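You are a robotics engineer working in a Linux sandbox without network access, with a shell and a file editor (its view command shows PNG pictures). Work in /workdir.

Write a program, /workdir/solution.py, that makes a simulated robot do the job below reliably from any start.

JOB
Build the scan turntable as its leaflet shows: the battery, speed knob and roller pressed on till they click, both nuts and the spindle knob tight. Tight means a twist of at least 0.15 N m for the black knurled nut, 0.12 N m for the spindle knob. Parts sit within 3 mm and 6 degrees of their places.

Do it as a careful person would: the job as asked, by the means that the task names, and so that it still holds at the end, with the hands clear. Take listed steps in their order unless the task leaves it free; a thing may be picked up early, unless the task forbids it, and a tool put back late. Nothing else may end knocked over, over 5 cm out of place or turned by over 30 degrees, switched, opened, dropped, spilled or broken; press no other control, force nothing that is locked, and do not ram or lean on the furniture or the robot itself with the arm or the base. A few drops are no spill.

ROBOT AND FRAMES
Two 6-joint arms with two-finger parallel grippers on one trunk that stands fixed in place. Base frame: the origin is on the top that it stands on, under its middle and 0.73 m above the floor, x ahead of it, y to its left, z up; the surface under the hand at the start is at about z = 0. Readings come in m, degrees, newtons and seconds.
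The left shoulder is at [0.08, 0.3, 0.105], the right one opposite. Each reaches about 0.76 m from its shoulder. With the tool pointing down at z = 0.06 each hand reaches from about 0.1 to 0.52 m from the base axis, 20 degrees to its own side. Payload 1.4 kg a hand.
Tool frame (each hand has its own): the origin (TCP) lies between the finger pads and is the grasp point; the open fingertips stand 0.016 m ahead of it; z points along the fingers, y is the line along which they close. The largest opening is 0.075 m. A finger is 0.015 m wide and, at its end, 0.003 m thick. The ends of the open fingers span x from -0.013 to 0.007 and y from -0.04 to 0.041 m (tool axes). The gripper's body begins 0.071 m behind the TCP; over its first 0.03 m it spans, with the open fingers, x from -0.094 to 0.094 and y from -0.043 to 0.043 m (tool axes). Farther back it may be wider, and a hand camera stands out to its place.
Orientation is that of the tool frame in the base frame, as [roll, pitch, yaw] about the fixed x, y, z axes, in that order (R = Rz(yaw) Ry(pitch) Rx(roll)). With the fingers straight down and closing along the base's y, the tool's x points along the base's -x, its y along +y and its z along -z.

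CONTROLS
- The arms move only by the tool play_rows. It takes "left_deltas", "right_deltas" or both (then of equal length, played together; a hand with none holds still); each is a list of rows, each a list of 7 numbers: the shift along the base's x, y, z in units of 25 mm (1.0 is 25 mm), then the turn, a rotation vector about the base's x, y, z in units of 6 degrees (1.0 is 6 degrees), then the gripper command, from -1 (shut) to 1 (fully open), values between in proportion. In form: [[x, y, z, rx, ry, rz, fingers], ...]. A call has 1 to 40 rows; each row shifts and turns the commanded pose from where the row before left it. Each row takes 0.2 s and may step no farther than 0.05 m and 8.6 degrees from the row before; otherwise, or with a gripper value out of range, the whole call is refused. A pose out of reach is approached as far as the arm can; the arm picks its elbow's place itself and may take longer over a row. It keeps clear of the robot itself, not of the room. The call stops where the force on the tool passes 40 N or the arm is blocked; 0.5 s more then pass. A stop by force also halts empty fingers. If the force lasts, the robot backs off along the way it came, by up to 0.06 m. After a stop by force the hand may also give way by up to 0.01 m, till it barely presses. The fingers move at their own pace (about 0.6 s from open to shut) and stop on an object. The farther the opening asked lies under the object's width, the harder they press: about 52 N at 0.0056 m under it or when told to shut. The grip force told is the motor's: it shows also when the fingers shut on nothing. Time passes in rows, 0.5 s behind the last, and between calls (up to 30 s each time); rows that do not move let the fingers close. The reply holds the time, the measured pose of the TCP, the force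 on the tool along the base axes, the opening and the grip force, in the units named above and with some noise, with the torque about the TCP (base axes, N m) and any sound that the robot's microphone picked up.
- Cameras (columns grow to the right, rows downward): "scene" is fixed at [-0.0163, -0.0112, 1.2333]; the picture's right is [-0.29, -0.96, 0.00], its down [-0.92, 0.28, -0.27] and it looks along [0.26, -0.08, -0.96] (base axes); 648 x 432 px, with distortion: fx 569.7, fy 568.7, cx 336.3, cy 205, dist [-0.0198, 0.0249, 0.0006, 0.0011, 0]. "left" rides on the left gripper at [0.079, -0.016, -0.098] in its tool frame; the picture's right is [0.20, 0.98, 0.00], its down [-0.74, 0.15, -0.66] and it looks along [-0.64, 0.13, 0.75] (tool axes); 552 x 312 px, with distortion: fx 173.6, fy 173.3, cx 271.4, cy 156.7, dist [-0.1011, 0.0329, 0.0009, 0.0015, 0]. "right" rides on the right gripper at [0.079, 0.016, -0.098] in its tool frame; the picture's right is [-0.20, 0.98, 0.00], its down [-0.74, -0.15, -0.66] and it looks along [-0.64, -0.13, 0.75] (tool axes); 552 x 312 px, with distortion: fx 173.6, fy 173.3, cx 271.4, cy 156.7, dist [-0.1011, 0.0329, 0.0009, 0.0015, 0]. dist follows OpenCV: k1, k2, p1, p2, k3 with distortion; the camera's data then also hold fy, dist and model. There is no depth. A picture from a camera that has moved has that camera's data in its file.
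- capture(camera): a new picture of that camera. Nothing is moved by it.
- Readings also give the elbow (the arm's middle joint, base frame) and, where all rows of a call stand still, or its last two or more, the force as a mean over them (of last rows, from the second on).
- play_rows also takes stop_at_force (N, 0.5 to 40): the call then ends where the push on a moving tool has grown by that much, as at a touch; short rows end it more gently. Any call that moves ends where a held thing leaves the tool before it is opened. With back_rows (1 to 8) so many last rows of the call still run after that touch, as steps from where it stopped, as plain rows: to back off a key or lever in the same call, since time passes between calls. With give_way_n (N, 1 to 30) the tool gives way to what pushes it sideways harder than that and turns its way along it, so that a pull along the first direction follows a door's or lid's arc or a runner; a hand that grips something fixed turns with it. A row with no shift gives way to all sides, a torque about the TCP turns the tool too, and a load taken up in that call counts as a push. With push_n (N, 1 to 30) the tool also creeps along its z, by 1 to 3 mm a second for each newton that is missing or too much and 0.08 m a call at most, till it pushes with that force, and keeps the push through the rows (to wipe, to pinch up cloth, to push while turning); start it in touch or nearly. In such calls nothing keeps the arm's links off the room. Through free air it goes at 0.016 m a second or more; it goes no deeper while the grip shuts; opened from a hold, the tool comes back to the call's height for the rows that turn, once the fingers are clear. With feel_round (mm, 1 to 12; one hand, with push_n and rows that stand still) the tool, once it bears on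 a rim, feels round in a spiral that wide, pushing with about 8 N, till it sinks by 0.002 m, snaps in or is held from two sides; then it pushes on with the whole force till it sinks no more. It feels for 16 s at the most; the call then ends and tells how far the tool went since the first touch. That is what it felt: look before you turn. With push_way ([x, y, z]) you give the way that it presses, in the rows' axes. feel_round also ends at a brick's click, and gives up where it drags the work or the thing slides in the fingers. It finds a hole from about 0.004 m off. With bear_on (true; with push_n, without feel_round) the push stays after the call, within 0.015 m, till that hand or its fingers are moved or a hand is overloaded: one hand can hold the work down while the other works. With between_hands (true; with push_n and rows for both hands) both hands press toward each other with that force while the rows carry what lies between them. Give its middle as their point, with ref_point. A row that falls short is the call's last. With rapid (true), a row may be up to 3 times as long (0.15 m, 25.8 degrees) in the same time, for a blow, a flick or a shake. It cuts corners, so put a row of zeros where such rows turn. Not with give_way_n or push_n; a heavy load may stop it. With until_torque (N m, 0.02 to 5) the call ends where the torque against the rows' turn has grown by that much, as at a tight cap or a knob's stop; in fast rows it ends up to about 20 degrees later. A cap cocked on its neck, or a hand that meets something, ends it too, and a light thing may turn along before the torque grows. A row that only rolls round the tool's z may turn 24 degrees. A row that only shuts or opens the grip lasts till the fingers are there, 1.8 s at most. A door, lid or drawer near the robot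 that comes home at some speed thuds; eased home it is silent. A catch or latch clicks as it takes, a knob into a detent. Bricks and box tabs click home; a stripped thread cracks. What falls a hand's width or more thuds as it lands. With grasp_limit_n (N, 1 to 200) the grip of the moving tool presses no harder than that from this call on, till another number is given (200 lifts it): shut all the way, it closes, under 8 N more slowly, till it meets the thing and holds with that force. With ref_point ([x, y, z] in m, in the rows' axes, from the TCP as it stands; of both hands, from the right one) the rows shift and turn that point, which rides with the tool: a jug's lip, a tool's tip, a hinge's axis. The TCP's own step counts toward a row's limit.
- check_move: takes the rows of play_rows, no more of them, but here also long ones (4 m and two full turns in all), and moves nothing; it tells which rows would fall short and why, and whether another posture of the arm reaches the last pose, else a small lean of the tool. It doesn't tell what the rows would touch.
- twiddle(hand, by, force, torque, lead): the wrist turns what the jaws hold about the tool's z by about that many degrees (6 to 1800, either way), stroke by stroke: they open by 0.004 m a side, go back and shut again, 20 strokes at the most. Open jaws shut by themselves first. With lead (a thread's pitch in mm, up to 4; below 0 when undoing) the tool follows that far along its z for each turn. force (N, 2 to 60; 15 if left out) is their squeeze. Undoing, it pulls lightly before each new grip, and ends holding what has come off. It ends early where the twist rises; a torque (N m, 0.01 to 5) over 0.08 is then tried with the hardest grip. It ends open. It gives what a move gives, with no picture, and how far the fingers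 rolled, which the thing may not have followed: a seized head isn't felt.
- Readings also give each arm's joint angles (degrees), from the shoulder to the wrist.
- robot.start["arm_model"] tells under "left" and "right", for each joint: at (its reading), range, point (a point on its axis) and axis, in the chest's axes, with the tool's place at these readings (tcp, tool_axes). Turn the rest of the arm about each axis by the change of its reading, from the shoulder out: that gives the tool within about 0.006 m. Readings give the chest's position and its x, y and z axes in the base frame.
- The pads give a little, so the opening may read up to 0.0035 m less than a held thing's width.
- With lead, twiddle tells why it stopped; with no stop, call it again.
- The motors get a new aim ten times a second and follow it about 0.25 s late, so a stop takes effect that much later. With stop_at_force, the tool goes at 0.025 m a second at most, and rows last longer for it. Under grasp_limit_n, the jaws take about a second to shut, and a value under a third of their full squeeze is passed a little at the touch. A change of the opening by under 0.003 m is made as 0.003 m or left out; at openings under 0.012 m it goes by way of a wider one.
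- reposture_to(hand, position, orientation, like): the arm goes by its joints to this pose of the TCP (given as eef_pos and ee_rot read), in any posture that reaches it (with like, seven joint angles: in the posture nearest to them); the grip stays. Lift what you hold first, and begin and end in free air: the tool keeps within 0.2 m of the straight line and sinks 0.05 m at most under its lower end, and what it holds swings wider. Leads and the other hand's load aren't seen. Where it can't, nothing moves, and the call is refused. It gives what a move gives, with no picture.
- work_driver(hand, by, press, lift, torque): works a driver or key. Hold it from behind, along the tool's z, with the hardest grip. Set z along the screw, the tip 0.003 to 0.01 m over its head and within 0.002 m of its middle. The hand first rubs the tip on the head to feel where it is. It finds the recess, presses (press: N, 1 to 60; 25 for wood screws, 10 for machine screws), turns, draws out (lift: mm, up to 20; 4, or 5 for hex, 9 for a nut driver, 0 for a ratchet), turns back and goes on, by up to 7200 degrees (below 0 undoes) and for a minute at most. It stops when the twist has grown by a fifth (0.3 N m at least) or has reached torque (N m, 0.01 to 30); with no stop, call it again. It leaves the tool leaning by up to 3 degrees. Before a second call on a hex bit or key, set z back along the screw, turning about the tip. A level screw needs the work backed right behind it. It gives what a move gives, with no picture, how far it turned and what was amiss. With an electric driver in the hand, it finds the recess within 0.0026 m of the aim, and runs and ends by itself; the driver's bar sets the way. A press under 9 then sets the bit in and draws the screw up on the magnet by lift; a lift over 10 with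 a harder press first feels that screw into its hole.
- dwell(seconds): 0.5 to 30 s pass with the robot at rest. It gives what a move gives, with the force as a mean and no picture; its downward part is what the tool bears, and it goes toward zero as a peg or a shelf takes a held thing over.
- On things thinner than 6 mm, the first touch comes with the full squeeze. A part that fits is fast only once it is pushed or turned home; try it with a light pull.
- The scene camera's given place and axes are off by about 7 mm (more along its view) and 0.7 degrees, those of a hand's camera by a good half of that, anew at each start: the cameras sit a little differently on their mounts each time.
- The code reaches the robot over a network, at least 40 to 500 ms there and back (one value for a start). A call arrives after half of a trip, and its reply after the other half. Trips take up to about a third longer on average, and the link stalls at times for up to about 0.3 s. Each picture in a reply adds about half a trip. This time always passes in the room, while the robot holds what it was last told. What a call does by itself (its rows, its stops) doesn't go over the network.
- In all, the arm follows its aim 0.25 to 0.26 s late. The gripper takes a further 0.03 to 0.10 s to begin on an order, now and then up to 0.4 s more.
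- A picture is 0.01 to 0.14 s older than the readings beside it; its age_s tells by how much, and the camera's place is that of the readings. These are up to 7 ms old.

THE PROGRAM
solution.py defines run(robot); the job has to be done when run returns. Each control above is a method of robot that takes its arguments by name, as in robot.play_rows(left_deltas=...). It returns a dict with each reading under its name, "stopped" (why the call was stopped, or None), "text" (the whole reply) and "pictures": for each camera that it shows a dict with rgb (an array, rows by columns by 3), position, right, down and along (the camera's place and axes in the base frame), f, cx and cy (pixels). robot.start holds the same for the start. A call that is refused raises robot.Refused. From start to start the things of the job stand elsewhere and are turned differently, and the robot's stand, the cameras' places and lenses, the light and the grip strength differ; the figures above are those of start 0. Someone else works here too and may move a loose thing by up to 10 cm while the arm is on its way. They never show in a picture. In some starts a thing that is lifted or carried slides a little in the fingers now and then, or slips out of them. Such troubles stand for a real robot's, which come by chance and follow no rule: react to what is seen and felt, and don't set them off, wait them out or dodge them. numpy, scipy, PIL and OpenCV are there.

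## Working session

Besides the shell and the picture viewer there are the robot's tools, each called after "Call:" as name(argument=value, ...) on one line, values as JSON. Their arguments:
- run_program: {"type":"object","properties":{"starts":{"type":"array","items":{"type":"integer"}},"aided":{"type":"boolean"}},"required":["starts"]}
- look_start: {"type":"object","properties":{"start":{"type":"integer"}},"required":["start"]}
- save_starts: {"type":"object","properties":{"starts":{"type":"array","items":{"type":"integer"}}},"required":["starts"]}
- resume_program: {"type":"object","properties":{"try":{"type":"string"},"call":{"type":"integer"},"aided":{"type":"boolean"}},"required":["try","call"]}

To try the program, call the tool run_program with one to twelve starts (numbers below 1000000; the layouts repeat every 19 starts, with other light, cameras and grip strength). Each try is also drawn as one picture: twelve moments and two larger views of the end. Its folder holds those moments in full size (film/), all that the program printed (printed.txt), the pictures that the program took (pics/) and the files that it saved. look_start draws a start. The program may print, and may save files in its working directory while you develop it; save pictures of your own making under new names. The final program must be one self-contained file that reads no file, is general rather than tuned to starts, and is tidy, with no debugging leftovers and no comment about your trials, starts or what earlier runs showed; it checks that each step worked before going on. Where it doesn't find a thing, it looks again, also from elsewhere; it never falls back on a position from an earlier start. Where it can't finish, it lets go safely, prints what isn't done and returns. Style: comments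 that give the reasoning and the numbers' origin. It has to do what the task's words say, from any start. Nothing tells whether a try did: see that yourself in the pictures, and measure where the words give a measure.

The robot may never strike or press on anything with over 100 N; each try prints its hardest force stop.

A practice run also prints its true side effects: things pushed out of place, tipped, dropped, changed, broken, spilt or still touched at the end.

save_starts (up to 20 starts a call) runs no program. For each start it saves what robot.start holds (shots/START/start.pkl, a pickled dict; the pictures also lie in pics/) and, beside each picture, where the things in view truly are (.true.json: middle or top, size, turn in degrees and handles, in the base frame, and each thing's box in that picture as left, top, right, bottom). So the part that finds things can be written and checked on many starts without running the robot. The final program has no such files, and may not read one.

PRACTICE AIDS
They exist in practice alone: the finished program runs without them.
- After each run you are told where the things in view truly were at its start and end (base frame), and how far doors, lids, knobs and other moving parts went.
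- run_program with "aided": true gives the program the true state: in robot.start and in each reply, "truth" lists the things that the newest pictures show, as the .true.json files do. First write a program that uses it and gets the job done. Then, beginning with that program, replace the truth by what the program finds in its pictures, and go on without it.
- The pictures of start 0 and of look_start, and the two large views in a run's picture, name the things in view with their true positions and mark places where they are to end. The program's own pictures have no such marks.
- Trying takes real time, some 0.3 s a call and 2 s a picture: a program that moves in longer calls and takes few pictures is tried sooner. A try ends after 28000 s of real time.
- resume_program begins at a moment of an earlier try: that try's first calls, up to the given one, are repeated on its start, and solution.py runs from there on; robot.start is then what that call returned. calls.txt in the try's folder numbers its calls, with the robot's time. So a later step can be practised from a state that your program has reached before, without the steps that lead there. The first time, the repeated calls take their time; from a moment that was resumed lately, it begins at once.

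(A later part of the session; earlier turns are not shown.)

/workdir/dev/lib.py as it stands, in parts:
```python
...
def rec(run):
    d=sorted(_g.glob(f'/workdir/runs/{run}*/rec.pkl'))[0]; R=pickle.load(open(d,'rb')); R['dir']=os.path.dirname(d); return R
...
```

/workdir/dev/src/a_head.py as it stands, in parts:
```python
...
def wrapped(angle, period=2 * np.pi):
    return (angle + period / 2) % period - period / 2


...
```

```bash
cd /workdir/dev; cat src/f_arm.py; cat src/e_scan.py
```

```text
# ---------------------------------------------------------------------------
# Driving an arm.
# ---------------------------------------------------------------------------

WIDEST = 0.075
PINCH = np.array([1, 0, 11]) * MM  # The middle of the pads' ends, 5 mm behind the fingertips.
# Friction keeps each joint this far behind its command (measured by reversing small steps).
SLACK = np.radians([0.25, 0.6, 0.5, 0.55, 0.43, 0.38])
# N m per radian that a joint is held off its command (from the readings while pressing on the base).
STIFFNESS = np.array([80, 80, 80, 10, 10, 10])
# Swung outward and raised, an arm is out of the other's way and of the scene camera's view.
PARKED = np.radians([-70, -10, 75, 80, 90, 0])
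LINK_RADIUS = 0.04
ROW_UNITS = np.repeat([25 * MM, 6 * DEG], 3)
ROW_GRAIN = np.repeat([0.1 * MM, 0.01 * DEG], 3)  # The robot rounds each row so; unheeded, that adds up to centimetres.
# With the elbow bent less than this, the hand strays centimetres from its readings unless the elbow moves slowly.
STRAIGHT = 42 * DEG
OUT_OF_REACH = 'out of reach'


class Arm:
    """Joint angles are those that the motors read.  `motors` turns them into the poses in which the
    robot reads and is commanded, `link` into true poses, as calibration has found them."""

    def __init__(self, robot, side):
        self.robot, self.side = robot, side
        self.link = self.motors = Linkage(robot.start['arm_model'][side], np.array(robot.start['chest position']))
        self.sounds = ''         # All that has been heard since this was last emptied.
        self.read(robot.start)
        self.mount = self.told_mount = inverse(self.tool) @ View(robot.start['pictures'][side]).told
        self.take_stand()
        self.bias = np.zeros(6)  # What it takes beyond the slack to bring the joints to their goal.
        self.span = WIDEST       # The opening that is asked for.

    def take_stand(self):
        """At first and after each stop, the robot's command is where the arm stands."""
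        self.command = self.motors.forward(self.joints)  # The rows only ever shift it.
        self.aim = self.joints   # The same as motor angles.
        self.goal = self.joints  # What the joints should read by now.
        self.lag = np.zeros(6)   # The way in which each joint last moved.

    def read(self, reply):
        value = lambda name: np.array(reply[f'{self.side}_{name}'], float)
        self.joints = np.radians(value('joint angles'))[JOINTS]
        self.sharpen(pose(value('eef_pos'), Rotation.from_euler('xyz', value('ee_rot'), degrees=True).as_matrix()))
        self.force, self.torque, self.opening = value('wrist_force'), value('ft_torque'), float(value('opening'))
        self.sounds += str(reply.get('heard') or '')

    def sharpen(self, told):
        """The joint angles are rounded more coarsely than the tool's pose."""
        finer = self.motors.inverse(told)
        if np.all(np.abs(finer - self.joints) < 10 * DEG):
            self.joints = finer

    @property
    def tool(self):
        return self.link.forward(self.joints)

    @property
    def sent(self):
        """Where the tool was last sent."""
        return self.link.forward(self.goal)

    @property
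    def held_up(self):
        """How far the tool stands above where it was sent: a measure of how hard it presses."""
        return self.tool[2, 3] - self.sent[2, 3]

    def pieces(self, with_hand):
        """Convex pieces that cover the arm, with the plate that it stands on."""
        tool, points, _ = self.link.frames(self.joints)
        foot, ball = points[0] * [1, 1, 0], Ball(1.4 * LINK_RADIUS / MM, 0, 'dark').surface(0.02)
        ends = [*points[1:5 if with_hand else 4]]
        links = [np.vstack([a + ball, b + ball]) for a, b in zip(ends, ends[1:])]
        hand = [carry(tool, piece) for piece in hand_pieces(self.opening)]
        return [foot + block((-40, 40), (-104, 104), (0, 4))] + links + hand * with_hand

    def reaches(self, joints, margin=3 * DEG):
        return self.link.room(joints) > margin

    def bend(self, joints):
        """The elbow's angle, as it reads or as the true pose of the tool needs it, whichever is less."""
        return np.minimum(joints, np.nan_to_num(self.motors.inverse(self.link.forward(joints))))[..., 2]

    def course(self, aims, pace):
        """Motor angles for the rows that lead through these aims, `pace` times as long as they may be.
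        A fast move ends softly, or the arm would swing in the next picture."""
        course = [self.aim]
        for aim in aims:
            ends = self.motors.forward(np.linspace(course[-1], aim, 9))
            steps = 8 * gap(ends[1:], ends[:-1])
            count = max(length(steps[:, :3]).max() / 0.046, length(steps[:, 3:]).max() / (8.2 * DEG),
                        np.abs(aim - course[-1]).max() / (9 * DEG)) / pace
            course += list(np.linspace(course[-1], aim, max(1, int(np.ceil(count))) + 1)[1:])
        counts = 1 + np.abs(np.diff(np.minimum(self.bend(np.array(course)), STRAIGHT))) // (1.5 * DEG)
        course[1:] = [aim for a, b, count in zip(course, course[1:], counts) for aim in np.linspace(a, b, int(count) + 1)[1:]]
        while np.abs(course[-1] - course[-2])[:4].max() > 2 * DEG:
            course.insert(-1, (course[-2] + course[-1]) / 2)
        return np.array(course[1:])

    def rows(self, course, span):
        """A row for each of these motor angles, and the command after them."""
        rows, command = [], self.command
        for tool in self.motors.forward(course):
            step = np.round(gap(tool, command) / ROW_GRAIN) * ROW_GRAIN
            command = nudged(command, step)
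            rows.append([*map(float, step / ROW_UNITS), 2 * span / WIDEST - 1])
        return rows, command

    def admits(self, joints, span, margin=10 * MM):
        """Asks the robot whether it would let the hand come down into this posture, and this far to
        each side on the way, or finds that too near its body."""
        sides = margin * np.array([[1, 0, 0], [0, 1, 0], [-1, 0, 0], [0, -1, 0]])
        stages = [self.lifted(joints, height) for height in (0.12, 0.08, 0.05, 0)]
        near = self.link.inverse(shifted(self.link.forward(np.array(stages))[:, None], sides)).reshape(-1, 6)
        course = np.vstack([np.linspace(self.aim, stages[0], 18)[1:], near[self.reaches(near) & (near[:, 2] > 20 * DEG)]])
        return 'fall short' not in self.robot.check_move(**{f'{self.side}_deltas': self.rows(course, span)[0]})['text']

    def drive(self, aims, pace, **options):
        """Gives why the robot stopped short of the last of these motor angles, or None."""
        rows, command = self.rows(self.course(aims, pace), self.span)
        for first in range(0, len(rows), 40):
            reply = self.robot.play_rows(**{f'{self.side}_deltas': rows[first:first + 40]}, **options)
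            self.read(reply)
            if reply['stopped'] or OUT_OF_REACH in reply['text']:
                self.take_stand()
                return reply['stopped'] or OUT_OF_REACH
        self.command, self.aim = command, aims[-1]
        return None

    def attempt(self, path, pace=0.3, **options):
        """Moves through these joint angles, commanding each joint ahead by its slack.  Gives why
        the robot stopped short, or None."""
        path, aims = np.atleast_2d(path), []
        if not np.all(self.reaches(path, -3 * DEG)):
            raise Setback(f'the {self.side} arm cannot reach there')
        for goal in path:
            self.lag = np.where(np.abs(goal - self.goal) > 0.06 * DEG, np.sign(goal - self.goal), self.lag)
            self.goal = goal
            aims.append(goal + self.bias + SLACK * self.lag)
        return self.drive(aims, pace, **options)

    def follow(self, path, pace=0.3):
        way = np.vstack([self.goal, path])
        stop = self.attempt(path, pace)
        if stop == OUT_OF_REACH:  # Too near the robot's body, where only the way back is sure to be free.
            self.attempt(way[np.argmin(from_line(self.joints[None], way[:-1], way[1:]))::-1], pace)
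        if stop:
            raise Setback(stop)

    def slide(self, *tools, step=8 * MM, pace=0.3):
        """Moves the tool in straight lines through these poses, by at most `step` a row.  At the end
        of the arm's reach, the way is cut short where it would stretch the elbow."""
        way = [self.sent]
        for tool in tools:
            run = gap(tool, way[-1])
            count = 1 + int(max(length(run[:3]), 0.1 * length(run[3:])) / step)
            way += list(nudged(way[-1], np.linspace(0, 1, count + 1)[1:, None] * run))
        path = self.link.inverse(np.array(way[1:]))
        self.follow(np.vstack([path[:-1][path[:-1, 2] > 15 * DEG], path[-1]]), pace)

    def rise(self, height):
        """Goes straight up from where the tool stands, as far as the arm can."""
        path = self.link.inverse(raised(self.tool, np.linspace(0, height, 2 + int(height / (8 * MM)))))
        path = path[np.logical_and.accumulate(self.reaches(path, 0) & (path[:, 2] > 15 * DEG))]
        stop = len(path) and self.attempt(path)
        if stop and stop != OUT_OF_REACH:
            raise Setback(stop)

    def pressing(self, joints, point, force):
        """The goals with which these postures press straight down on a point that the tool bears on.  A
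        goal straight below it would also push sideways, as the wrist is so much softer than the arm."""
        goals = joints - force * self.link.jacobian(joints, point[None])[..., 2, :] / STIFFNESS
        return np.clip(goals, self.link.low + 2 * DEG, self.link.high - 2 * DEG)

    def push(self, point, force):
        self.follow([self.pressing(self.joints, point, force)] * 3, 0.2)

    def softness(self, point):
        """How far below a point that the tool sticks on the command must lie, for each newton."""
        rates = self.link.jacobian(self.joints, point[None])[:3]
        return 1 / np.linalg.inv(rates / STIFFNESS @ rates.T)[2, 2]

    def relax(self):
        """Takes the pressure off what the tool bears on."""
        self.goal, self.lag = self.joints, np.zeros(6)
        self.follow(self.goal)

    def set_fingers(self, span):
        self.span = float(np.clip(span, 0, WIDEST))
        self.follow(self.goal)

    def learn(self):
        """In free air, takes what the joints lack of their goal into the bias.  Each move scatters by
        0.2 degrees in every joint, so misses of that size count only half; friction explains 1.6 at most."""
        miss = self.goal - self.joints
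        self.bias = np.clip(self.bias + miss - 0.5 * np.clip(miss, -0.4 * DEG, 0.4 * DEG), -1.6 * DEG, 1.6 * DEG)

    def dip(self, tool, drop):
        """Lowers the tool into a pose from `drop` above it.  Friction makes small corrections jump; but after
        a little swing to the side every joint comes the same way each time, so that the miss repeats."""
        over = raised(tool, max(drop, self.sent[2, 3] - tool[2, 3]))
        side = 2 * MM * self.link.frames(self.joints)[2][1]
        self.slide(raised(self.sent, over[2, 3] - self.sent[2, 3]), shifted(over, side), over, tool, step=6 * MM)

    def land(self, tool, drift):
        """Dips the open fingers till they are in this pose, allowing for the `drift` so far.  Gives the new drift."""
        for _ in range(4):
            self.dip(shifted(tool, -drift), 10 * MM)
            miss = (self.tool - tool)[:3] @ np.r_[PINCH, 1]
            drift = np.clip(drift + 0.7 * miss, -10 * MM, 10 * MM)
            note('land', miss=miss, drift=drift, bend=self.bend(self.joints))  # DEV
            if length(miss[:2]) < 1.5 * MM and abs(miss[2]) < 2 * MM:
                break
        return drift

    def look(self):
        """A picture from the hand, with the fingers masked."""
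        for _ in range(3):  # A picture is older than its readings, so the arm must have come to rest.
            before, view = self.tool, View(self.robot.capture(camera=self.side)['pictures'][self.side])
            self.sharpen(view.told @ inverse(self.told_mount))
            if length(gap(self.tool, before)[:3]) < 2 * MM:
                break
        view.arm, view.joints, view.pose = self, self.joints, self.tool @ self.mount
        for piece in hand_pieces(self.opening):
            view.blank(carry(self.tool, piece), 3)
        return view

    def clearances(self, terrain, joints, opening, load=np.zeros((0, 3))):
        """For each of a stack of postures, the room around each of the balls that fill the hand
        (its tips first) and the arm's links, and around the points of a load."""
        tool, points, _ = self.link.frames(joints)
        hand = np.vstack([finger_balls(opening), body_balls(self.mount[:3, 3]), np.c_[load, np.zeros(len(load))]])
        middles = carry(tool, hand[:, :3])
        # The robot halts a hand 30 to 70 mm from the middle of its own upper arm, so room there counts half.
        own = (np.minimum(from_line(middles, points[..., 1, :], points[..., 2, :]),
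                          from_line(middles, points[..., 1, :], points[..., 0, :] * [1, 1, 0])) - hand[:, 3] - 0.025) / 2
        shares = [(1, 0.7)] + [(2, share) for share in np.linspace(0, 1, 6)] + [(3, 1)]
        links = np.stack([points[..., i, :] * (1 - s) + points[..., i + 1, :] * s for i, s in shares], -2)
        return np.concatenate([np.minimum(terrain.distance(middles) - hand[:, 3], own),
                               terrain.distance(links) - LINK_RADIUS], -1)

    def lifted(self, joints, height):
        """The posture with the TCP straight above at this height; the tool leans outward if it has to."""
        tool = self.link.forward(joints)
        if tool[2, 3] >= height:
            return joints
        outward = -self.link.frames(joints)[2][1]
        tools = pose([*tool[:2, 3], height], turn(np.radians(np.arange(0, 76, 3))[:, None] * outward) @ tool[:3, :3])
        options = self.link.inverse(tools)
        options = options[self.reaches(options, 1 * DEG)]
        options = options[self.bend(options) > STRAIGHT - 4 * DEG] if len(options) else options
        return options[0] if len(options) else joints

    def route(self, terrain, goal, load=np.zeros((0, 3)), floor=0.0, margin=0.018):
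        """Joint angles of a clear way to a goal: up to `floor` at least, across and down, as low as will
        do.  Near its ends a way may be as tight as they are.  Gives the way and how much room it lacks."""
        best = None
        for height in np.r_[floor, np.arange(max(floor, 0.03) + 0.02, 0.28, 0.03)]:
            sides = []
            for end in self.goal, goal:
                low = self.link.forward(end)[2, 3]
                sides.append([end] + [self.lifted(end, z) for z in np.arange(height, low + 0.005, -0.03)[::-1]])
            way = np.array(sides[0] + sides[1][::-1])
            fine = np.vstack([np.linspace(a, b, 2 + int(np.abs(b - a).max() / (1.5 * DEG))) for a, b in zip(way, way[1:])])
            clear = self.clearances(terrain, fine, self.span or self.opening, load)
            points = self.link.forward(fine)[:, :3, 3]
            needed = np.min([clear[i] - 2 * MM + 0.2 * length(points - points[i])[:, None] for i in (0, -1)], 0)
            lack = (np.minimum(needed, margin) - clear).max()
            if best is None or lack < best[1] - MM:
                best = way[1:], lack
            if lack <= 2 * MM:
                break
        return best

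    def vantages(self, terrain, target, distances, margin, slants=(20,)):
        """Clear postures in which the camera sees a point from these distances, `slants` degrees off
        the tool's z (at 39 the fingers are in the way).  Gives them and the cameras' poses."""
        grid = np.meshgrid(np.arange(0, 360, 15), np.arange(-20, 61, 10), (-20, 0, 20), slants, distances)
        yaw, tilt, bank, slant, distance = (axis.ravel() for axis in grid)
        rotation = about(2, yaw * DEG) @ about(1, -tilt * DEG) @ about(0, bank * DEG) @ TOOL_DOWN
        sight = distance[:, None] * np.c_[-np.sin(slant * DEG), 0 * slant, np.cos(slant * DEG)] + self.mount[:3, 3]
        joints = self.link.inverse(pose(target - (rotation @ sight[..., None])[..., 0], rotation))
        joints = joints[self.reaches(joints, 6 * DEG)]
        if len(joints):
            joints = joints[(self.clearances(terrain, joints, WIDEST).min(1) > margin) & (self.bend(joints) > STRAIGHT + 5 * DEG)]
        return joints, self.link.forward(joints) @ self.mount if len(joints) else np.zeros((0, 4, 4))


# ---------------------------------------------------------------------------
# Finding things: each kind is drawn into the picture, to see where it explains the colours.
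# ---------------------------------------------------------------------------

# A tone is log brightness, log red over green, and log blue over green, all counted from the
# mat's, so that exposure and colour cast drop out.  These are the measured tones of upper faces.
TONES = {'white': (0.5, 0.31, 0.1), 'chrome': (0.2, 0.3, 0.1), 'metal': (0.05, 0.28, 0.11), 'grey': (-0.25, 0.28, 0.17),
         'dark': (-0.6, 0.24, 0.12), 'black': (-0.75, 0.23, 0.13), 'hole': (-1, 0.25, 0.12),
         'blue': (-0.22, -0.05, 0.62), 'green': (-0.25, -0.38, -0.28), 'print': (0.15, 0.08, -0.05),
         'yellow': (-0.05, 0.5, -1.1), 'orange': (-0.15, 0.98, -0.41), 'copper': (-0.1, 0.75, -0.25),
         'red': (-0.38, 1.41, 0.23), 'wood': (0.05, 0.57, -0.25), 'mirror': (0.28, 0.14, 0.07)}
SHADE = np.array([-0.4, -0.1, -0.05])  # What a side face differs by.
TONE_WEIGHTS = np.float32([1, 2.5, 2.5])  # Brightness varies 2.5 times as much as hue does.


def grown(mask, pixels):
    return cv2.dilate(mask.astype(np.uint8), cv2.getStructuringElement(cv2.MORPH_ELLIPSE, (2 * pixels + 1,) * 2)) > 0


class Sighting(Thing):
    """`gain` is how much of the picture's difference from bare mat the thing explains;
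    `quality`, up to 1, how fully it does so, and how clear of other things it stands.  `worth`
    is how far it is believed, and `doubt` the covariance of its pose once its edges were fitted."""

    def __init__(self, shape, place, gain=0.0, quality=0.5):
        super().__init__(shape, place)
        self.gain, self.quality, self.worth, self.doubt = gain, quality, quality, None


class Scan:
    """The tones of a view, but for the pixels that the `known` convex pieces cover."""
    BORDER = 4

    def __init__(self, view, known=()):
        self.view = view = copy.copy(view)
        view.blind = view.blind.copy()
        for piece in known:
            view.blank(piece, 1)
        self.open = (view.blind == 0).astype(np.float32)
        tones = np.log(view.rgb + 12) @ np.float32([[1 / 3, 1, 0], [1 / 3, -1, -1], [1 / 3, 0, 1]])
        green = (tones[..., 1] < -0.15) & (np.abs(tones[..., 2] + 0.13) < 0.15)
        self.tones = tones - np.median(tones[green], 0) if green.any() else tones
        # Shadows only darken the mat; glare brightens it and washes out its colour.
        light, red, blue = cv2.split(cv2.GaussianBlur(self.tones, (0, 0), 0.8))
        self.mat = self.open * ((np.abs(blue) < 0.11) & (red > -0.17) & (light > -0.7)
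                                & (red < np.interp(light, [-0.7, 0, 0.4], [0.06, 0.11, 0.23])))
        pure = self.open * ~grown(self.mat == 0, 1)
        self.backdrop = (cv2.GaussianBlur(self.tones * pure[..., None], (0, 0), 6)
                         / (cv2.GaussianBlur(pure, (0, 0), 6)[..., None] + 0.01))
        self.excess = (self.tones - self.backdrop) * TONE_WEIGHTS * self.open[..., None]

    def draw(self, shape, place):
        """A patch with the thing's tones times their cover, the cover, and the patch's corner."""
        faces = []
        for solid, piece in zip(shape.solids, Thing(shape, place).pieces):
            # Of a ball, or of a solid that does not stand level, most of what shows faces up.
            level, tone = abs(place[2, 2]) > 0.9 and not isinstance(solid, Ball), np.array(TONES[solid.colour])
            top = [(piece[piece[:, 2] > piece[:, 2].max() - MM], tone)]
            faces.append([(piece, tone + SHADE * level)] + top * int(level))
        faces = sum(sorted(faces, key=lambda solid: -length(solid[0][0].mean(0) - self.view.eye)), [])
        faces += [(carry(place, points), TONES[colour]) for points, colour in shape.patches if place[2, 2] > 0.9]
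        pixels = self.view.project(np.vstack([points for points, _ in faces]))
        low = np.floor(pixels.min(0)).astype(int) - self.BORDER
        size = np.minimum(np.ceil(pixels.max(0)).astype(int) + self.BORDER + 1 - low, self.view.size)
        fine = 3 if size.max() < 50 else 1
        patch = np.zeros((*size[::-1] * fine, 4), np.float32)
        outlines = np.split(((pixels - low + 0.5) * fine).astype(np.int32), np.cumsum([len(points) for points, _ in faces]))
        for outline, (_, tone) in zip(outlines, faces):
            cv2.fillConvexPoly(patch, cv2.convexHull(outline), (*tone, 1))
        patch = cv2.GaussianBlur(cv2.resize(patch, size, interpolation=cv2.INTER_AREA), (0, 0), 0.7)
        return patch[..., :3], patch[..., 3], low

    @staticmethod
    def window(image, low, high):
        """Part of an image; it is zero beyond the image's edges."""
        return cv2.warpAffine(image, np.float32([[1, 0, -low[0]], [0, 1, -low[1]]]), high - low, flags=cv2.INTER_NEAREST)

    def is_bare(self, thing, share=0.65):
        """Whether the picture shows the mat where this thing would be."""
        _, cover, low = self.draw(thing.shape, thing.pose)
        return (self.window(self.mat, low, low + cover.shape[::-1]) * cover).sum() > share * cover.sum()

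    def match(self, shape, place, reach, count=1):
        """The best sightings of a thing within `reach` pixels of this place."""
        tones, cover, low = self.draw(shape, place)
        high = low + cover.shape[::-1]
        excess, visible, mat = (self.window(image, low - reach, high + reach) for image in (self.excess, self.open, self.mat))
        expected = (tones - cover[..., None] * self.window(self.backdrop, low, high).mean((0, 1))) * TONE_WEIGHTS
        power, body = (expected * expected).sum(2), cover > 0.1
        rim = grown(body, 3) & ~grown(body, 1)
        total = lambda image, kernel: cv2.matchTemplate(image, kernel.astype(np.float32), cv2.TM_CCORR)
        gain = 2 * total(excess, expected) - total(visible, power)
        quality = (gain / np.maximum(total((excess * excess).sum(2), body), 0.6 * power.sum() + 1e-3)
                   * np.minimum(1, total(mat, rim) / np.maximum(0.85 * total(visible, rim), 0.5 * rim.sum() + 1)))
        score = np.maximum(gain, 0) * quality
        rows, columns = np.nonzero(score == cv2.dilate(score, np.ones((7, 7))))
        best = np.argsort(-quality[rows, columns])[:count]
        middle = carry(place, shape.middle[None])
        moved = self.view.on_plane(self.view.project(middle) + np.c_[columns[best], rows[best]] - reach, middle[0, 2])
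        return [Sighting(shape, shifted(place, shift), gain[at], quality[at])
                for shift, at in zip(moved - middle, zip(rows[best], columns[best]))]

    def search(self, shape, postures, wanted, tile=64, least=0.45):
        """Sightings of a shape in any of these postures, wherever `wanted` holds for its middle.
        Within a tile of the picture a thing looks much the same, wherever it is."""
        found = []
        for corner in itertools.product(*(range(0, size, tile) for size in self.view.size)):
            corners = corner + tile * np.array([[0.5, 0.5], [0, 0], [0, 1], [1, 0], [1, 1]])
            spots = self.view.on_plane(corners, carry(postures[0], shape.middle[None])[0, 2])
            if wanted(spots).any() and self.window(self.open - self.mat, *corners[1::3].astype(int)).sum() > 8:
                for posture in postures:
                    for seen in self.match(shape, shifted(posture, spots[0] * [1, 1, 0]), tile // 2 + 2, 3):
                        if seen.quality > least - 0.2 and wanted(seen.pose[:3, 3]):
                            found += self.match(shape, seen.pose, 3)
        return [seen for seen in found if seen.quality > least]

    def strangers(self, things):
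        """Blocks over the patches that are neither mat, nor the yellow line, nor one of these things.
        Larger patches than the platter's are floor or wall."""
        labels = ndimage.label(ndimage.binary_opening((self.open > self.mat) & (self.tones[..., 2] > -0.4), np.ones((3, 3))))[0]
        for thing in things:
            pixels = np.clip(self.view.project(np.vstack(thing.pieces)), 0, self.view.size - 1).astype(int)
            labels[np.isin(labels, labels[pixels[:, 1], pixels[:, 0]])] = 0
        patches = [np.argwhere(labels == label)[:, ::-1] for label in np.unique(labels)[1:]]
        return [self.view.on_plane(pixels, 10 * MM) + 15 * MM * UP for pixels in patches if 20 < len(pixels) < 4000]


def overlap(a, b):
    """Whether two things on the table would take up the same room."""
    ends = [np.vstack(thing.pieces)[:, :2].astype(np.float32) / MM for thing in (a, b)]
    return cv2.intersectConvexConvex(*map(cv2.convexHull, ends))[0] > 20


def likeliest(sightings):
    """The best sightings that can all be true at once."""
    kept = []
    for seen in sorted(sightings, key=lambda seen: -seen.gain * seen.quality):
        if not any(overlap(seen, other) for other in kept):
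            kept.append(seen)
    return kept
```

```bash
cd /workdir/dev; cat ed.py; cat build.py; cat rec.py | head -80; cat t81.py; cat t82.py
```

```text
import glob
def _p(p): return '/workdir/dev/'+(p if p.endswith('.py') else 'src/'+p+'.py')
def sub(p,a,b,n=1):
    p=_p(p); s=open(p).read(); assert s.count(a)>=1,(p,a); open(p,'w').write(s.replace(a,b) if n==0 else s.replace(a,b,n))
def between(p,a,b,new):
    p=_p(p); s=open(p).read(); i=s.index(a); j=s.index(b,i) if b else len(s); open(p,'w').write(s[:i]+new+s[j:])
"""build.py [extra files...] [ck file] [NAME=value] -> ../solution.py ; 'final' alone builds without the recorder and the DEV lines"""
import sys,glob,base64,zlib,re
src=''.join(open(f).read() for f in sorted(glob.glob('/workdir/dev/src/*.py')))
if sys.argv[1:]==['final']: src=''.join(l for l in src.splitlines(True) if not l.rstrip().endswith('# DEV'))
else:
    ck=[f for f in sys.argv[1:] if f.endswith('.pkl')]
    src+=''.join('\n\n'+open('/workdir/dev/'+f).read() for f in sys.argv[1:] if f.endswith('.py'))+open('/workdir/dev/rec.py').read()
    src+=''.join(a+'\n' for a in sys.argv[1:] if '=' in a)
    src+='STATE=%r\nBASECALL=%d\n'%((base64.b64encode(zlib.compress(open(ck[0],'rb').read())),int(re.findall(r'ck_(\d+)',ck[0])[0])) if ck else (None,0))
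compile(src,'solution.py','exec'); open('/workdir/solution.py','w').write(src); print(len(src.splitlines()),'lines')


# ===== DEV ONLY =====
import pickle, time, traceback, base64, zlib
np.set_printoptions(precision=2,suppress=True,linewidth=200)
class Recorder:
    def __init__(s,robot): s._r=robot; s.start=robot.start; s.Refused=robot.Refused; s.log=[]; s.truth=robot.start.get('truth'); s.notes=[]; s.t=0
    def __getattr__(s,name):
        f=getattr(s._r,name)
        def call(**kw):
            t0=time.time()
            try: r=f(**kw)
            except s.Refused as e: s.log.append((name,kw,('refused',str(e)),0)); raise
            q=dict(r); q['pictures']={k:{a:b for a,b in v.items() if a!='rgb'} for k,v in (r.get('pictures') or {}).items()}
            s.log.append((name,kw,q,time.time()-t0)); s.truth=r.get('truth') or s.truth; s.t=r.get('time_s',s.t)
            return r
        return call
    def dump(s): pickle.dump(dict(start=s.start,log=s.log,notes=s.notes),open('rec.pkl','wb'))
REC=None
def _plain(v):
    if isinstance(v,Shape): return getattr(v,'name','base')
    if isinstance(v,(list,tuple)): return [_plain(x) for x in v]
    return v.copy() if isinstance(v,np.ndarray) else v
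def note(tag,**kw): REC.notes.append(dict(tag=tag,call=len(REC.log),**{k:_plain(v) for k,v in kw.items()}))
def say(*a): print('[%d %.0f]'%(len(REC.log),REC.t),*a)
_run=run
def run(robot):
    global REC
    REC=Recorder(robot); t0=time.time()
    try: _run(REC)
    except Exception: print(' | '.join(l.strip() for l in traceback.format_exc().splitlines() if l.strip('~^ '))[-420:])
    finally: REC.dump(); print('wall %.0f calls %d sim %.0f'%(time.time()-t0,len(REC.log),REC.t))
import io
def _named(): return {id(v):k for k,v in globals().items() if isinstance(v,type) and v.__module__==Recorder.__module__ or isinstance(v,Shape) or type(v).__name__=='Step'}
def checkpoint(obj):
    names=_named()
    class P(pickle.Pickler):
        def persistent_id(s,o): return 'REC' if o is REC else names.get(id(o))
    f=io.BytesIO(); P(f,4).dump(obj); open('ck_%d.pkl'%(len(REC.log)+BASECALL),'wb').write(f.getvalue())
def restore():
    class U(pickle.Unpickler):
        def persistent_load(s,k): return globals()[k]
    return U(io.BytesIO(zlib.decompress(base64.b64decode(STATE)))).load()
"""t81.py RUN A B : pecks against the truth (in the true base's frame)"""
from lib import *
exec(open('y1.py').readline()); np.set_printoptions(precision=1)
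R=rec(sys.argv[1]); a,b=int(sys.argv[2]),int(sys.argv[3]); L=R['log']; B=None
for n in R['notes']:
    if n['tag']=='move': kind=n['kind']; mv=n
    if not a<=n['call']<=b: continue
    if n['tag']=='move': print(n['call'],'move',kind,n['arm'],'tilt %.0f'%(180-np.degrees(lean_of(n['grip']))))
    if n['tag'] in('peck','press','sink','rock'):
        tr=L[n['call']-1][2].get('truth',[]); B=next((t for t in tr if 'base' in t['name']),B); base=standing(*B['centre'][:2],B['yaw']*DEG)
        tcp=np.array(L[n['call']-1][2][mv['arm']+'_eef_pos']); T=[t for t in tr if getattr(TNAME.get(t['name']),'name','')==kind]
        if not T: print(n['call'],n['tag'],n['at']*1e3); continue
        t=min(T,key=lambda t:length(t['centre']-tcp)); k=TNAME[t['name']]; c=carry(inverse(base),np.array([t['centre']]))[0]
        st=min((s for s in STEPS if s.kind is k),key=lambda s:length(s.at-c[:2])); 
        if st.host:
            h=[u for u in tr if TNAME.get(u['name']) is st.host]
            if h:
                H=standing(*h[0]['centre'][:2],h[0]['yaw']*DEG); c=carry(inverse(H),np.array([t['centre']]))[0]; st=min((s for s in STEPS if s.kind is k),key=lambda s:length(s.at-c[:2]))
        print(n['call'],n['tag'],n['at']*1e3,'h %.1f'%(n['h']*1e3),'| true',(c[:2]-st.at)*1e3,'foot',t['foot_top_z'][0]*1e3,'yaw',round(float(wrapped(t['yaw']-B['yaw'],k.period)),1) if k.period>15 else '','tilt',t['tilt'],'F%.0f'%n['F'][2])
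from lib import *
np.set_printoptions(precision=1)
import glob
for d in sorted(glob.glob('/workdir/runs/03[12]_*')):
    R=rec(os.path.basename(d)); o=''; prev=None
    for n in R['notes']:
        if n['tag']=='move': mv=n
        if n['tag']=='low': pass
        if n['tag']=='held': w=n['w']
        if n['tag']=='press' and mv['kind'] in sys.argv[1:]:
            if prev['tag']!='press': o+='\n   %d %s tilt %.0f w%.0f e%.0f z%.1f F%.0f:'%(n['call'],mv['arm'][0],180-np.degrees(lean_of(mv['grip'])),w*1e3,R['log'][n['call']-2][2][mv['arm']+'_joint angles'][3],prev['at'][2]*1e3,prev['F'][2])
            o+=' (%.1f F%.0f%s)'%(n['at'][2]*1e3,n['F'][2],'*'*n['snap'])
        if n['tag'] in('peck','press','sink'): prev=n
    print(os.path.basename(d)[2:],o[1:])
```

```bash
cd /workdir/dev; cat src/d_view.py; cat lib.py; cat sh.py
```

```text
# ---------------------------------------------------------------------------
# Pictures, and fitting a shape's edges to one.
# ---------------------------------------------------------------------------

def sample(image, pixels):
    """Interpolated values of an image at an array of (column, row)."""
    grid = pixels.reshape(-1, pixels.shape[-2], 2).astype(np.float32)
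    out = cv2.remap(image, grid, None, cv2.INTER_CUBIC, borderMode=cv2.BORDER_REPLICATE)
    return out.reshape(pixels.shape[:-1] + image.shape[2:])


class View:
    """A picture with its camera.  `pose` is the best guess of where the camera truly was, and
    `blind` marks the pixels in which the robot is in the way."""

    def __init__(self, picture):
        self.rgb = np.asarray(picture['rgb'], np.float32)
        left, _, right = np.linalg.svd(np.array([picture[k] for k in ('right', 'down', 'along')], float).T)
        self.told = self.pose = pose(picture['position'], left @ right)
        self.focus = np.array([picture['f'], picture.get('fy', picture['f'])])
        self.centre = np.array([picture['cx'], picture['cy']])
        self.dist = np.array(picture.get('dist', np.zeros(5)), float)
        self.size = np.array(self.rgb.shape[1::-1])
        self.blind = np.zeros(self.rgb.shape[:2], np.uint8)
        self.arm = self.joints = None  # Of a hand's camera.

    @property
    def eye(self):
        return self.pose[:3, 3]

    def to_pixels(self, local):
        """Pixels of points in the camera's frame (OpenCV's lens model)."""
        x, y = (local[..., i] / np.maximum(local[..., 2], MM) for i in (0, 1))
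        k1, k2, p1, p2, k3 = self.dist
        r2 = np.minimum(x * x + y * y, 4)  # Beyond the picture's corners the polynomial means nothing.
        gain = 1 + r2 * (k1 + r2 * (k2 + r2 * k3))
        bent = [x * gain + 2 * p1 * x * y + p2 * (r2 + 2 * x * x), y * gain + p1 * (r2 + 2 * y * y) + 2 * p2 * x * y]
        return np.stack(bent, -1) * self.focus + self.centre

    def project(self, points):
        return self.to_pixels((points - self.eye) @ self.pose[:3, :3])

    def on_plane(self, pixels, z=0.0):
        """Where the pixels' sight lines meet a level plane (far away, if they don't)."""
        pixels = np.asarray(pixels, float)
        matrix = np.array([[self.focus[0], 0, self.centre[0]], [0, self.focus[1], self.centre[1]], [0, 0, 1]])
        flat = cv2.undistortPointsIter(pixels.reshape(-1, 1, 2), matrix, self.dist, None, None, (3, 20, 1e-6))
        rays = np.c_[flat[:, 0], np.ones(len(flat))] @ self.pose[:3, :3].T
        points = self.eye + rays * ((z - self.eye[2]) / np.minimum(rays[:, 2:], -1e-3))
        return points.reshape(pixels.shape[:-1] + (3,))

    def shows(self, pixels, border=3):
        inside = ((pixels >= border) & (pixels < self.size - 1 - border)).all(-1)
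        whole = np.clip(pixels + 0.5, 0, self.size - 1).astype(int)
        return inside & (self.blind[whole[..., 1], whole[..., 0]] == 0)

    def blank(self, points, margin):
        """Marks the convex hull of these points, widened by `margin` pixels, as blind."""
        local = (points - self.eye) @ self.pose[:3, :3]
        pixels = self.to_pixels(local[local[:, 2] > 10 * MM])
        if len(pixels) > 2:
            hull = cv2.convexHull(np.clip(pixels, -5000, 5000).round().astype(np.int32))
            cv2.fillConvexPoly(self.blind, hull, 1)
            cv2.polylines(self.blind, [hull], True, 1, 2 * margin)

    def edge_marks(self, shape, place, others=()):
        """The shape's edge points that show here: world points, their pixels, the edges' normals
        in the picture (pointing outward where the edge has a sign), and the signs."""
        rows = Thing(shape, place).edges(self.eye)
        points, ways = rows[:, :3], rows[:, 3:6]
        pixels = self.project(points)
        seen = self.shows(pixels)
        for other in others:
            seen[seen] = ~other.hides(points[seen], self.eye)
        points, pixels, ways = points[seen], pixels[seen], ways[seen]
        along = unit(self.project(points + 0.1 * MM * ways) - pixels)
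        return points, pixels, along[:, ::-1] * [-1, 1], rows[seen, 6]

    def edge_profiles(self, pixels, normals, signs, reach):
        """Strength of the colour step across each mark, at offsets of up to `reach` pixels, and
        the local brightness, against which a step is weighed."""
        offsets = np.arange(-reach - 1, reach + 1.1, 0.5)
        line = pixels[:, None] + offsets[:, None] * normals[:, None]
        along = (normals[:, ::-1] * [-1, 1])[:, None]
        colours = sum(sample(self.rgb, line + k * along) for k in (-1, 0, 1)) / 3
        step = (colours[:, 4:] - colours[:, :-4]) / 2
        strength = np.where(signs[:, None] == 0, np.sqrt((step * step).mean(2)),
                            np.maximum(signs[:, None] * step.mean(2), 0))
        return offsets[2:-2], strength, colours[:, 2:-2].mean(2) + 40

    def nearest_edges(self, pixels, normals, signs, reach):
        """For each mark the offset of the likeliest edge, and a weight from 0 to 1 for its clarity."""
        offsets, strength, level = self.edge_profiles(pixels, normals, signs, reach)
        before, here, after = strength[:, :-2], strength[:, 1:-1], strength[:, 2:]
        contrast = np.where((here >= before) & (here > after), here / level[:, 1:-1], 0)
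        best = np.argmax(np.sqrt(contrast) * np.exp(-(offsets[1:-1] / reach) ** 2), 1)
        before, here, after, contrast = (a[np.arange(len(best)), best] for a in (before, here, after, contrast))
        vertex = 0.5 * (before - after) / np.minimum(before - 2 * here + after, -1e-6)
        # The grain of the pictures alone gives contrasts of about 0.015.
        return offsets[best + 1] + 0.5 * np.clip(vertex, -1, 1), np.clip((contrast - 0.015) / 0.05, 0, 1)

    def pixel_rates(self, points, normals):
        """Pixels that each mark moves along its normal for a metre of shift in x, y and z."""
        moved = self.project(points + 0.01 * MM * np.eye(3)[:, None]) - self.project(points)
        return (moved * normals).sum(2).T / (0.01 * MM)


class Fit:
    """Pose of a shape as one view shows it.  `doubt` is the covariance of the guess (of a step
    about the shape's origin).  Gives `pose`, `info` (inverse covariance from the picture alone),
    `count` (edge points in view) and `match` (the share of them that lie on an edge)."""

    def __init__(self, view, shape, guess, doubt, others=(), reaches=(4, 3, 2, 2), start=None):
        self.pose, self.doubt = guess if start is None else start, doubt
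        self.info, self.count, self.match = np.zeros((6, 6)), 0, 0.0
        prior = np.linalg.inv(doubt)
        for reach in reaches:
            points, pixels, normals, signs = view.edge_marks(shape, self.pose, others)
            self.count = len(points)
            if self.count < 10:
                self.match = 0.0
                return
            offsets, clarity = view.nearest_edges(pixels, normals, signs, reach)
            rates = view.pixel_rates(points, normals)
            rates = np.c_[rates, np.cross(points - self.pose[:3, 3], rates)]
            # Neighbouring marks share their errors: all together count like 60 of 0.35 pixels each.
            worth = clarity * np.where(signs == 0, 0.6, 1) / (0.35 ** 2 * max(2, self.count / 60))
            away, step = gap(self.pose, guess), np.zeros(6)
            for scale in reach * np.array([1, 0.5, 0.33, 0.25, 0.25]):
                weights = worth / (1 + ((offsets - rates @ step) / scale) ** 2)
                self.info = rates.T @ (weights[:, None] * rates)
                step = np.linalg.solve(self.info + prior, rates.T @ (weights * offsets) - prior @ away)
            self.pose = nudged(self.pose, step)
            self.match = np.mean(np.minimum(2 * clarity, 1) * (np.abs(offsets - rates @ step) < 0.9))
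        self.doubt = np.linalg.inv(self.info + prior)


def edge_scores(view, shape, guess, places, others=(), blur=1.0):
    """How well the shape's edges lie on the picture's, for each of a stack of poses near a guess."""
    points, _, normals, signs = view.edge_marks(shape, guess, others)
    if len(points) < 10:
        return np.zeros(len(places))
    soft = np.log(cv2.GaussianBlur(view.rgb, (0, 0), blur) + 40)
    slopes = [cv2.Sobel(soft, -1, 1 - k, k) * (view.blind == 0)[..., None].astype(np.float32) / 8 for k in (0, 1)]
    keep = slice(None, None, 1 + len(points) // 400)
    points, normals, signs = carry(inverse(guess), points[keep]), normals[keep].astype(np.float32), signs[keep]
    scores = []
    for batch in np.array_split(places, 1 + len(places) // 500):
        pixels = view.project(carry(batch, points)).astype(np.float32)
        step = sum(cv2.remap(slopes[k], pixels, None, cv2.INTER_LINEAR) * normals[:, k, None] for k in (0, 1))
        value = np.where(signs == 0, 0.6 * np.sqrt((step * step).mean(2)), signs * step.mean(2))
        scores.append(np.clip(value * (1 + blur) / 0.12, -0.5, 1).mean(1))
    return np.concatenate(scores)


def search_fit(view, shape, guess, doubt, others=()):
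    """A Fit from a guess that may be many pixels off: poses are drawn at random from the doubt,
    and then again more narrowly around the best of them."""
    draw = lambda count: RANDOM.multivariate_normal(np.zeros(6), doubt, count)
    rough = view.project(nudged(guess, draw(50))[:, :3, 3]).std(0).max()
    steps, width = 1.2 * draw(int(np.clip(12 * rough ** 2, 300, 5000))), min(0.5, 3 / rough)
    for blur, kept in (1.8, 24), (1.4, 12), (1.0, 3):
        steps = steps[np.argsort(-edge_scores(view, shape, guess, nudged(guess, steps), others, blur))[:kept]]
        if kept > 3:
            steps, width = np.vstack([steps, steps.repeat(40, 0) + width * draw(40 * kept)]), width * 0.6
    return max((Fit(view, shape, guess, doubt, others, start=nudged(guess, step)) for step in steps),
               key=lambda fit: fit.match)
import os; os.environ['OMP_NUM_THREADS']='1'; os.environ['OPENBLAS_NUM_THREADS']='1'
import glob as _g, pickle, json, time, sys
for _f in sorted(_g.glob('/workdir/dev/src/*.py')): exec(compile(open(_f).read(),_f,'exec'))
from vw import load,mont,gam,zoom
np.set_printoptions(precision=2,suppress=True,linewidth=200)
def overlay(v,items,sc=3,pad=10,others=(),flip=True):
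    im=cv2.resize(gam(v.rgb.astype(np.uint8)),None,fx=sc,fy=sc,interpolation=cv2.INTER_CUBIC); U=[]
    for (sh,pl),col in zip(items,itertools.cycle([(255,0,0),(0,255,255),(255,255,0)])):
        uv=v.edge_marks(sh,pl,others)[1]; U.append(uv)
        for u in uv: cv2.circle(im,tuple(((u+.5)*sc-.5).round().astype(int)),1,col,-1)
    uv=np.vstack(U)
    if len(uv) and pad is not None:
        lo=np.maximum((uv.min(0)-pad)*sc,0).astype(int); hi=((uv.max(0)+pad)*sc).astype(int); im=im[lo[1]:hi[1],lo[0]:hi[0]]
    return im[::-1,::-1] if flip else im
def rec(run):
    d=sorted(_g.glob(f'/workdir/runs/{run}*/rec.pkl'))[0]; R=pickle.load(open(d,'rb')); R['dir']=os.path.dirname(d); return R
def pic_of(R,call):
    """picture of the given call (1-based)"""
    name,kw,r,_=R['log'][call-1]; cam=kw['camera']; p=dict(r['pictures'][cam])
    files=sorted((f for f in _g.glob(R['dir']+'/pics/*_%s.png'%cam) if not os.path.basename(f).startswith('000')),key=lambda f:int(os.path.basename(f).split('_')[0]))
    later=sum(l[0]=='capture' and l[1]['camera']==cam for l in R['log'][call:])
    p['rgb']=cv2.imread(files[-1-later])[:,:,::-1]; return p
def note(*a,**k): NOTES.append((a,k))
NOTES=[]
"""sh.py RUN FROM TO [tags] : notes in short"""
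from lib import *
R=rec(sys.argv[1]); a,b=int(sys.argv[2]),int(sys.argv[3]); tags=sys.argv[4:]
np.set_printoptions(precision=1); mm=lambda v:np.asarray(v)*1e3
for n in R['notes']:
    t=n['tag']
    if not a<=n['call']<=b or t=='truth' or tags and t not in tags: continue
    if t=='move': o=(n['kind'],n['arm'],'%.1f'%n['cost'],n['spot'],'tilt %.0f'%(180-np.degrees(lean_of(n['grip']))),mm(n['pose'][:3,3]))
    elif t in('hover','low','held'): o=('%.2f'%n['match']+('/%.2f'%n['m0'] if 'm0' in n else ''),mm(n['pose'][:3,3]),'lean %.1f'%np.degrees(lean_of(n['pose'])))+(('d',mm(gap(n['pose'],n['guess'])[:3]),np.degrees(gap(n['pose'],n['guess'])[3:])) if 'guess' in n else ())+(('w %.1f'%mm(n['w']),) if t=='held' else ())
    elif t=='ident': o=(n['was'][-5:],'%.2f'%n['worth'],'>',n['kind'][-5:],'s%.2f m%.2f'%(n['score'],n['match']),mm(n['pose'][:3,3]),'d',mm(gap(n['pose'],n['guess'])[:3]))
    elif t=='stock': o=(' '.join('%s%.0f(%.0f,%.0f)'%(k.replace('spindle ','S').split()[-1][:3],w*100,*mm(p[:2,3])) for k,p,w in n['loose']),'clutter',' '.join('(%.0f,%.0f)'%tuple(mm(c[:2])) for c in n['clutter']))
    elif t=='base': o=('%.2f'%n['match'],n['count'],mm(n['pose'][:3,3]),np.degrees(turn_vector(n['pose'][:3,:3])))
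    elif t=='peck': o=(mm(n['spot']),mm(n['at']),'h %.1f'%mm(n['h']),n['F'])
    elif t in('sink','press','rock'): o=(mm(n['at']),'h %.1f up %.1f'%(mm(n['h']),mm(n['up'])),n['F'],n.get('rocks',n.get('snap')))
    elif t=='stroke': o=(n['stop'] and n['stop'][:20],'T %.2f r %.0f'%(n['T'],np.degrees(n['reached'])),n['F'],mm(n['at']),'w %.1f'%mm(n['w']))
    elif t=='creep': o=('T %.2f %.0f'%(n['T'],np.degrees(n['angle'])),)
    elif t=='inspect': o=('%.2f/%.2f'%(n['match'],n['m1']),n['count'],mm(n['off'][:3]),np.degrees(n['off'][3:]))
    elif t=='scene': o=('%.2f'%n['match'],mm(n['pose'][:3,3]),mm(n['first'][:3,3]),mm(n['base'][:3,3]))
    elif t=='find_base': o=([round(float(m),2) for m,_ in n['fits']],)
    elif t=='setback': o=(n['text'],)
    else: o=({k:v for k,v in n.items() if k not in('tag','call')},)
    print(n['call'],t,*o)
```

```bash
cd /workdir/dev; cat y1.py; cat > t89.py <<'E'
"""t89.py RUN... : true platter yaw against the base's, by call"""
from lib import *
import glob
for run in sys.argv[1:]:
    R=rec(run); last=None; B=None; o=[]
    for i,(name,kw,r,_) in enumerate(R['log']):
        if not isinstance(r,dict): continue
        tr=r.get('truth') or []
        B=next((t for t in tr if 'base' in t['name']),B)
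        P=[t for t in tr if 'platter' in t['name'] and t['centre'][2]>0.07 and t['centre'][2]<0.0785]
        if P:
            y=round(float(wrapped(P[0]['yaw']-B['yaw'],120)),1); 
            if last is None or abs(y-last)>0.4: o.append('%d:%.1f(b%.1f)'%(i+1,y,B['yaw'])); last=y
    mv=[(n['call'],n['kind'][:4]) for n in R['notes'] if n['tag']=='move' and n['kind'] in('platter','spindle knob','marker peg')]
    print(run,' '.join(o),mv)
E
python t89.py 032_start2{0,1,3,4,6,7,9} 032_start3{0,1,2,6,7}; ls ../runs/032_start26 | head -40
```

```text
TNAME={'speed controller':CONTROLLER,'battery pack':BATTERY,'can motor':MOTOR,'speed knob':SPEED_KNOB,'drive roller':ROLLER,'idler wheel':IDLER,'drum wheel':DRUM,'ball post':POST,'motor bridge':BRIDGE,'black knurled nut':NUT,'scan platter':PLATTER,'spindle knob':SPINDLE_KNOB,'marker peg':PEG}
class DevJob(Job):
    """checkpoints, and a line of print for each step"""
    def work(s,step):
        checkpoint(s); n=len(REC.notes); c=len(REC.log)
        try: s.persist(lambda setbacks: s.advance(step, setbacks), TRIES)
        finally: print(summary(step,REC.notes[n:],len(REC.log)-c,c+BASECALL),end='; ')
    def run(s):
        if not STATE: s.prepare()
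        try:
            for step in STEPS[s.done:LAST]: s.work(step); s.done+=1
        except Setback: print('GAVE UP'); return
        checkpoint(s); s.overlook()
def summary(step,N,calls,c):
    g=lambda t:[n for n in N if n['tag']==t]; o='%d %s %s p%d'%(c,step.kind.name[-4:],''.join(n['arm'][0] for n in g('move')),sum(n['depth']<step.rim for n in g('peck')))
    if g('sink') and g('sink')[-1]['rocks']: o+=' r%d'%g('sink')[-1]['rocks']
    if g('stroke'): o+=' s%d T%.2f'%(len(g('stroke')),g('stroke')[-1]['T'])
    if g('inspect'): o+=' m'+','.join('%.0f'%(i['match']*100) for i in g('inspect'))
    return o
LAST=99; TRIES=4
def run(robot):
    s=restore() if STATE else DevJob(robot); s.robot=robot
    for a in s.arms: a.robot=robot
    if not hasattr(s,'thread'):  # old checkpoint
        s.thread=None
        for a in s.arms:
            a.command=a.motors.forward(a.aim); a.follow(a.lifted(a.joints,0.17)); P=a.motors.forward(a.joints)
            a.read(robot.reposture_to(hand=a.side,position=P[:3,3].tolist(),orientation=Rotation.from_matrix(P[:3,:3]).as_euler('xyz',degrees=True).tolist(),like=np.insert(np.degrees(a.joints),2,0).tolist())); a.take_stand(); a.command=P
    s.run()
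032_start20 652:1.0(b-93.0) 704:0.0(b-92.0) 833:-3.0(b-92.0) 834:-4.0(b-92.0) 870:-2.0(b-92.0) [(634, 'plat'), (660, 'spin'), (791, 'mark'), (815, 'mark'), (849, 'mark')]
032_start21 757:0.0(b-90.0) 933:-2.0(b-90.0) 957:-3.0(b-90.0) 958:-2.0(b-90.0) [(741, 'plat'), (765, 'spin'), (891, 'mark'), (919, 'mark'), (941, 'mark')]
032_start23 817:1.0(b-90.0) 967:2.0(b-90.0) 968:1.0(b-90.0) 990:2.0(b-90.0) 994:3.0(b-90.0) 997:4.0(b-90.0) 1006:2.0(b-90.0) 1007:3.0(b-90.0) 1028:5.0(b-90.0) [(795, 'plat'), (825, 'spin'), (953, 'mark'), (975, 'mark'), (1014, 'mark')]
032_start24 884:1.0(b-90.0) 1046:0.0(b-90.0) 1091:-1.0(b-90.0) 1093:0.0(b-90.0) 1094:-1.0(b-90.0) [(867, 'plat'), (892, 'spin'), (1026, 'mark'), (1074, 'mark'), (1102, 'mark')]
032_start26 661:-3.0(b-74.0) 662:-4.0(b-74.0) 817:-5.0(b-74.0) 822:-6.0(b-74.0) 834:-7.0(b-74.0) 839:-8.0(b-74.0) 879:-9.0(b-74.0) 902:-11.0(b-74.0) [(645, 'plat'), (669, 'spin'), (799, 'mark'), (863, 'mark')]
032_start27 666:0.0(b-89.0) 729:1.0(b-90.0) 852:0.0(b-90.0) 872:-1.0(b-90.0) 873:0.0(b-90.0) [(650, 'plat'), (674, 'spin'), (814, 'mark'), (836, 'mark'), (858, 'mark')]
032_start29 877:0.0(b-90.0) 1077:-1.0(b-90.0) 1079:2.0(b-90.0) [(860, 'plat'), (885, 'spin'), (1021, 'mark'), (1037, 'mark'), (1061, 'mark'), (1202, 'mark')]
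032_start30 694:0.0(b-90.0) 856:2.0(b-90.0) 883:0.0(b-90.0) 906:2.0(b-90.0) 907:3.0(b-90.0) [(676, 'plat'), (702, 'spin'), (835, 'mark'), (864, 'mark'), (891, 'mark')]
032_start31 787:0.0(b-88.0) 968:1.0(b-88.0) 969:0.0(b-88.0) [(768, 'plat'), (795, 'spin'), (932, 'mark'), (954, 'mark'), (976, 'mark')]
032_start32 654:1.0(b-98.0) 861:2.0(b-98.0) 883:1.0(b-98.0) [(639, 'plat'), (662, 'spin'), (825, 'mark'), (847, 'mark'), (869, 'mark')]
032_start36 717:0.0(b-90.0) 863:-1.0(b-90.0) 886:-2.0(b-90.0) 887:-3.0(b-90.0) 910:0.0(b-90.0) 912:2.0(b-90.0) [(698, 'plat'), (724, 'spin'), (848, 'mark'), (870, 'mark'), (895, 'mark')]
032_start37 829:0.0(b-94.0) 1155:1.0(b-94.0) 1159:2.0(b-94.0) 1169:0.0(b-94.0) 1170:1.0(b-94.0) 1191:3.0(b-94.0) [(797, 'plat'), (813, 'plat'), (838, 'spin'), (1116, 'mark'), (1139, 'mark'), (1177, 'mark')]
calls.txt
ck_108.pkl
ck_137.pkl
ck_162.pkl
ck_187.pkl
ck_211.pkl
ck_235.pkl
ck_262.pkl
ck_288.pkl
ck_320.pkl
ck_342.pkl
ck_477.pkl
ck_59.pkl
ck_642.pkl
ck_666.pkl
ck_796.pkl
ck_84.pkl
film
film.png
pics
printed.txt
rec.pkl
solution.py
```

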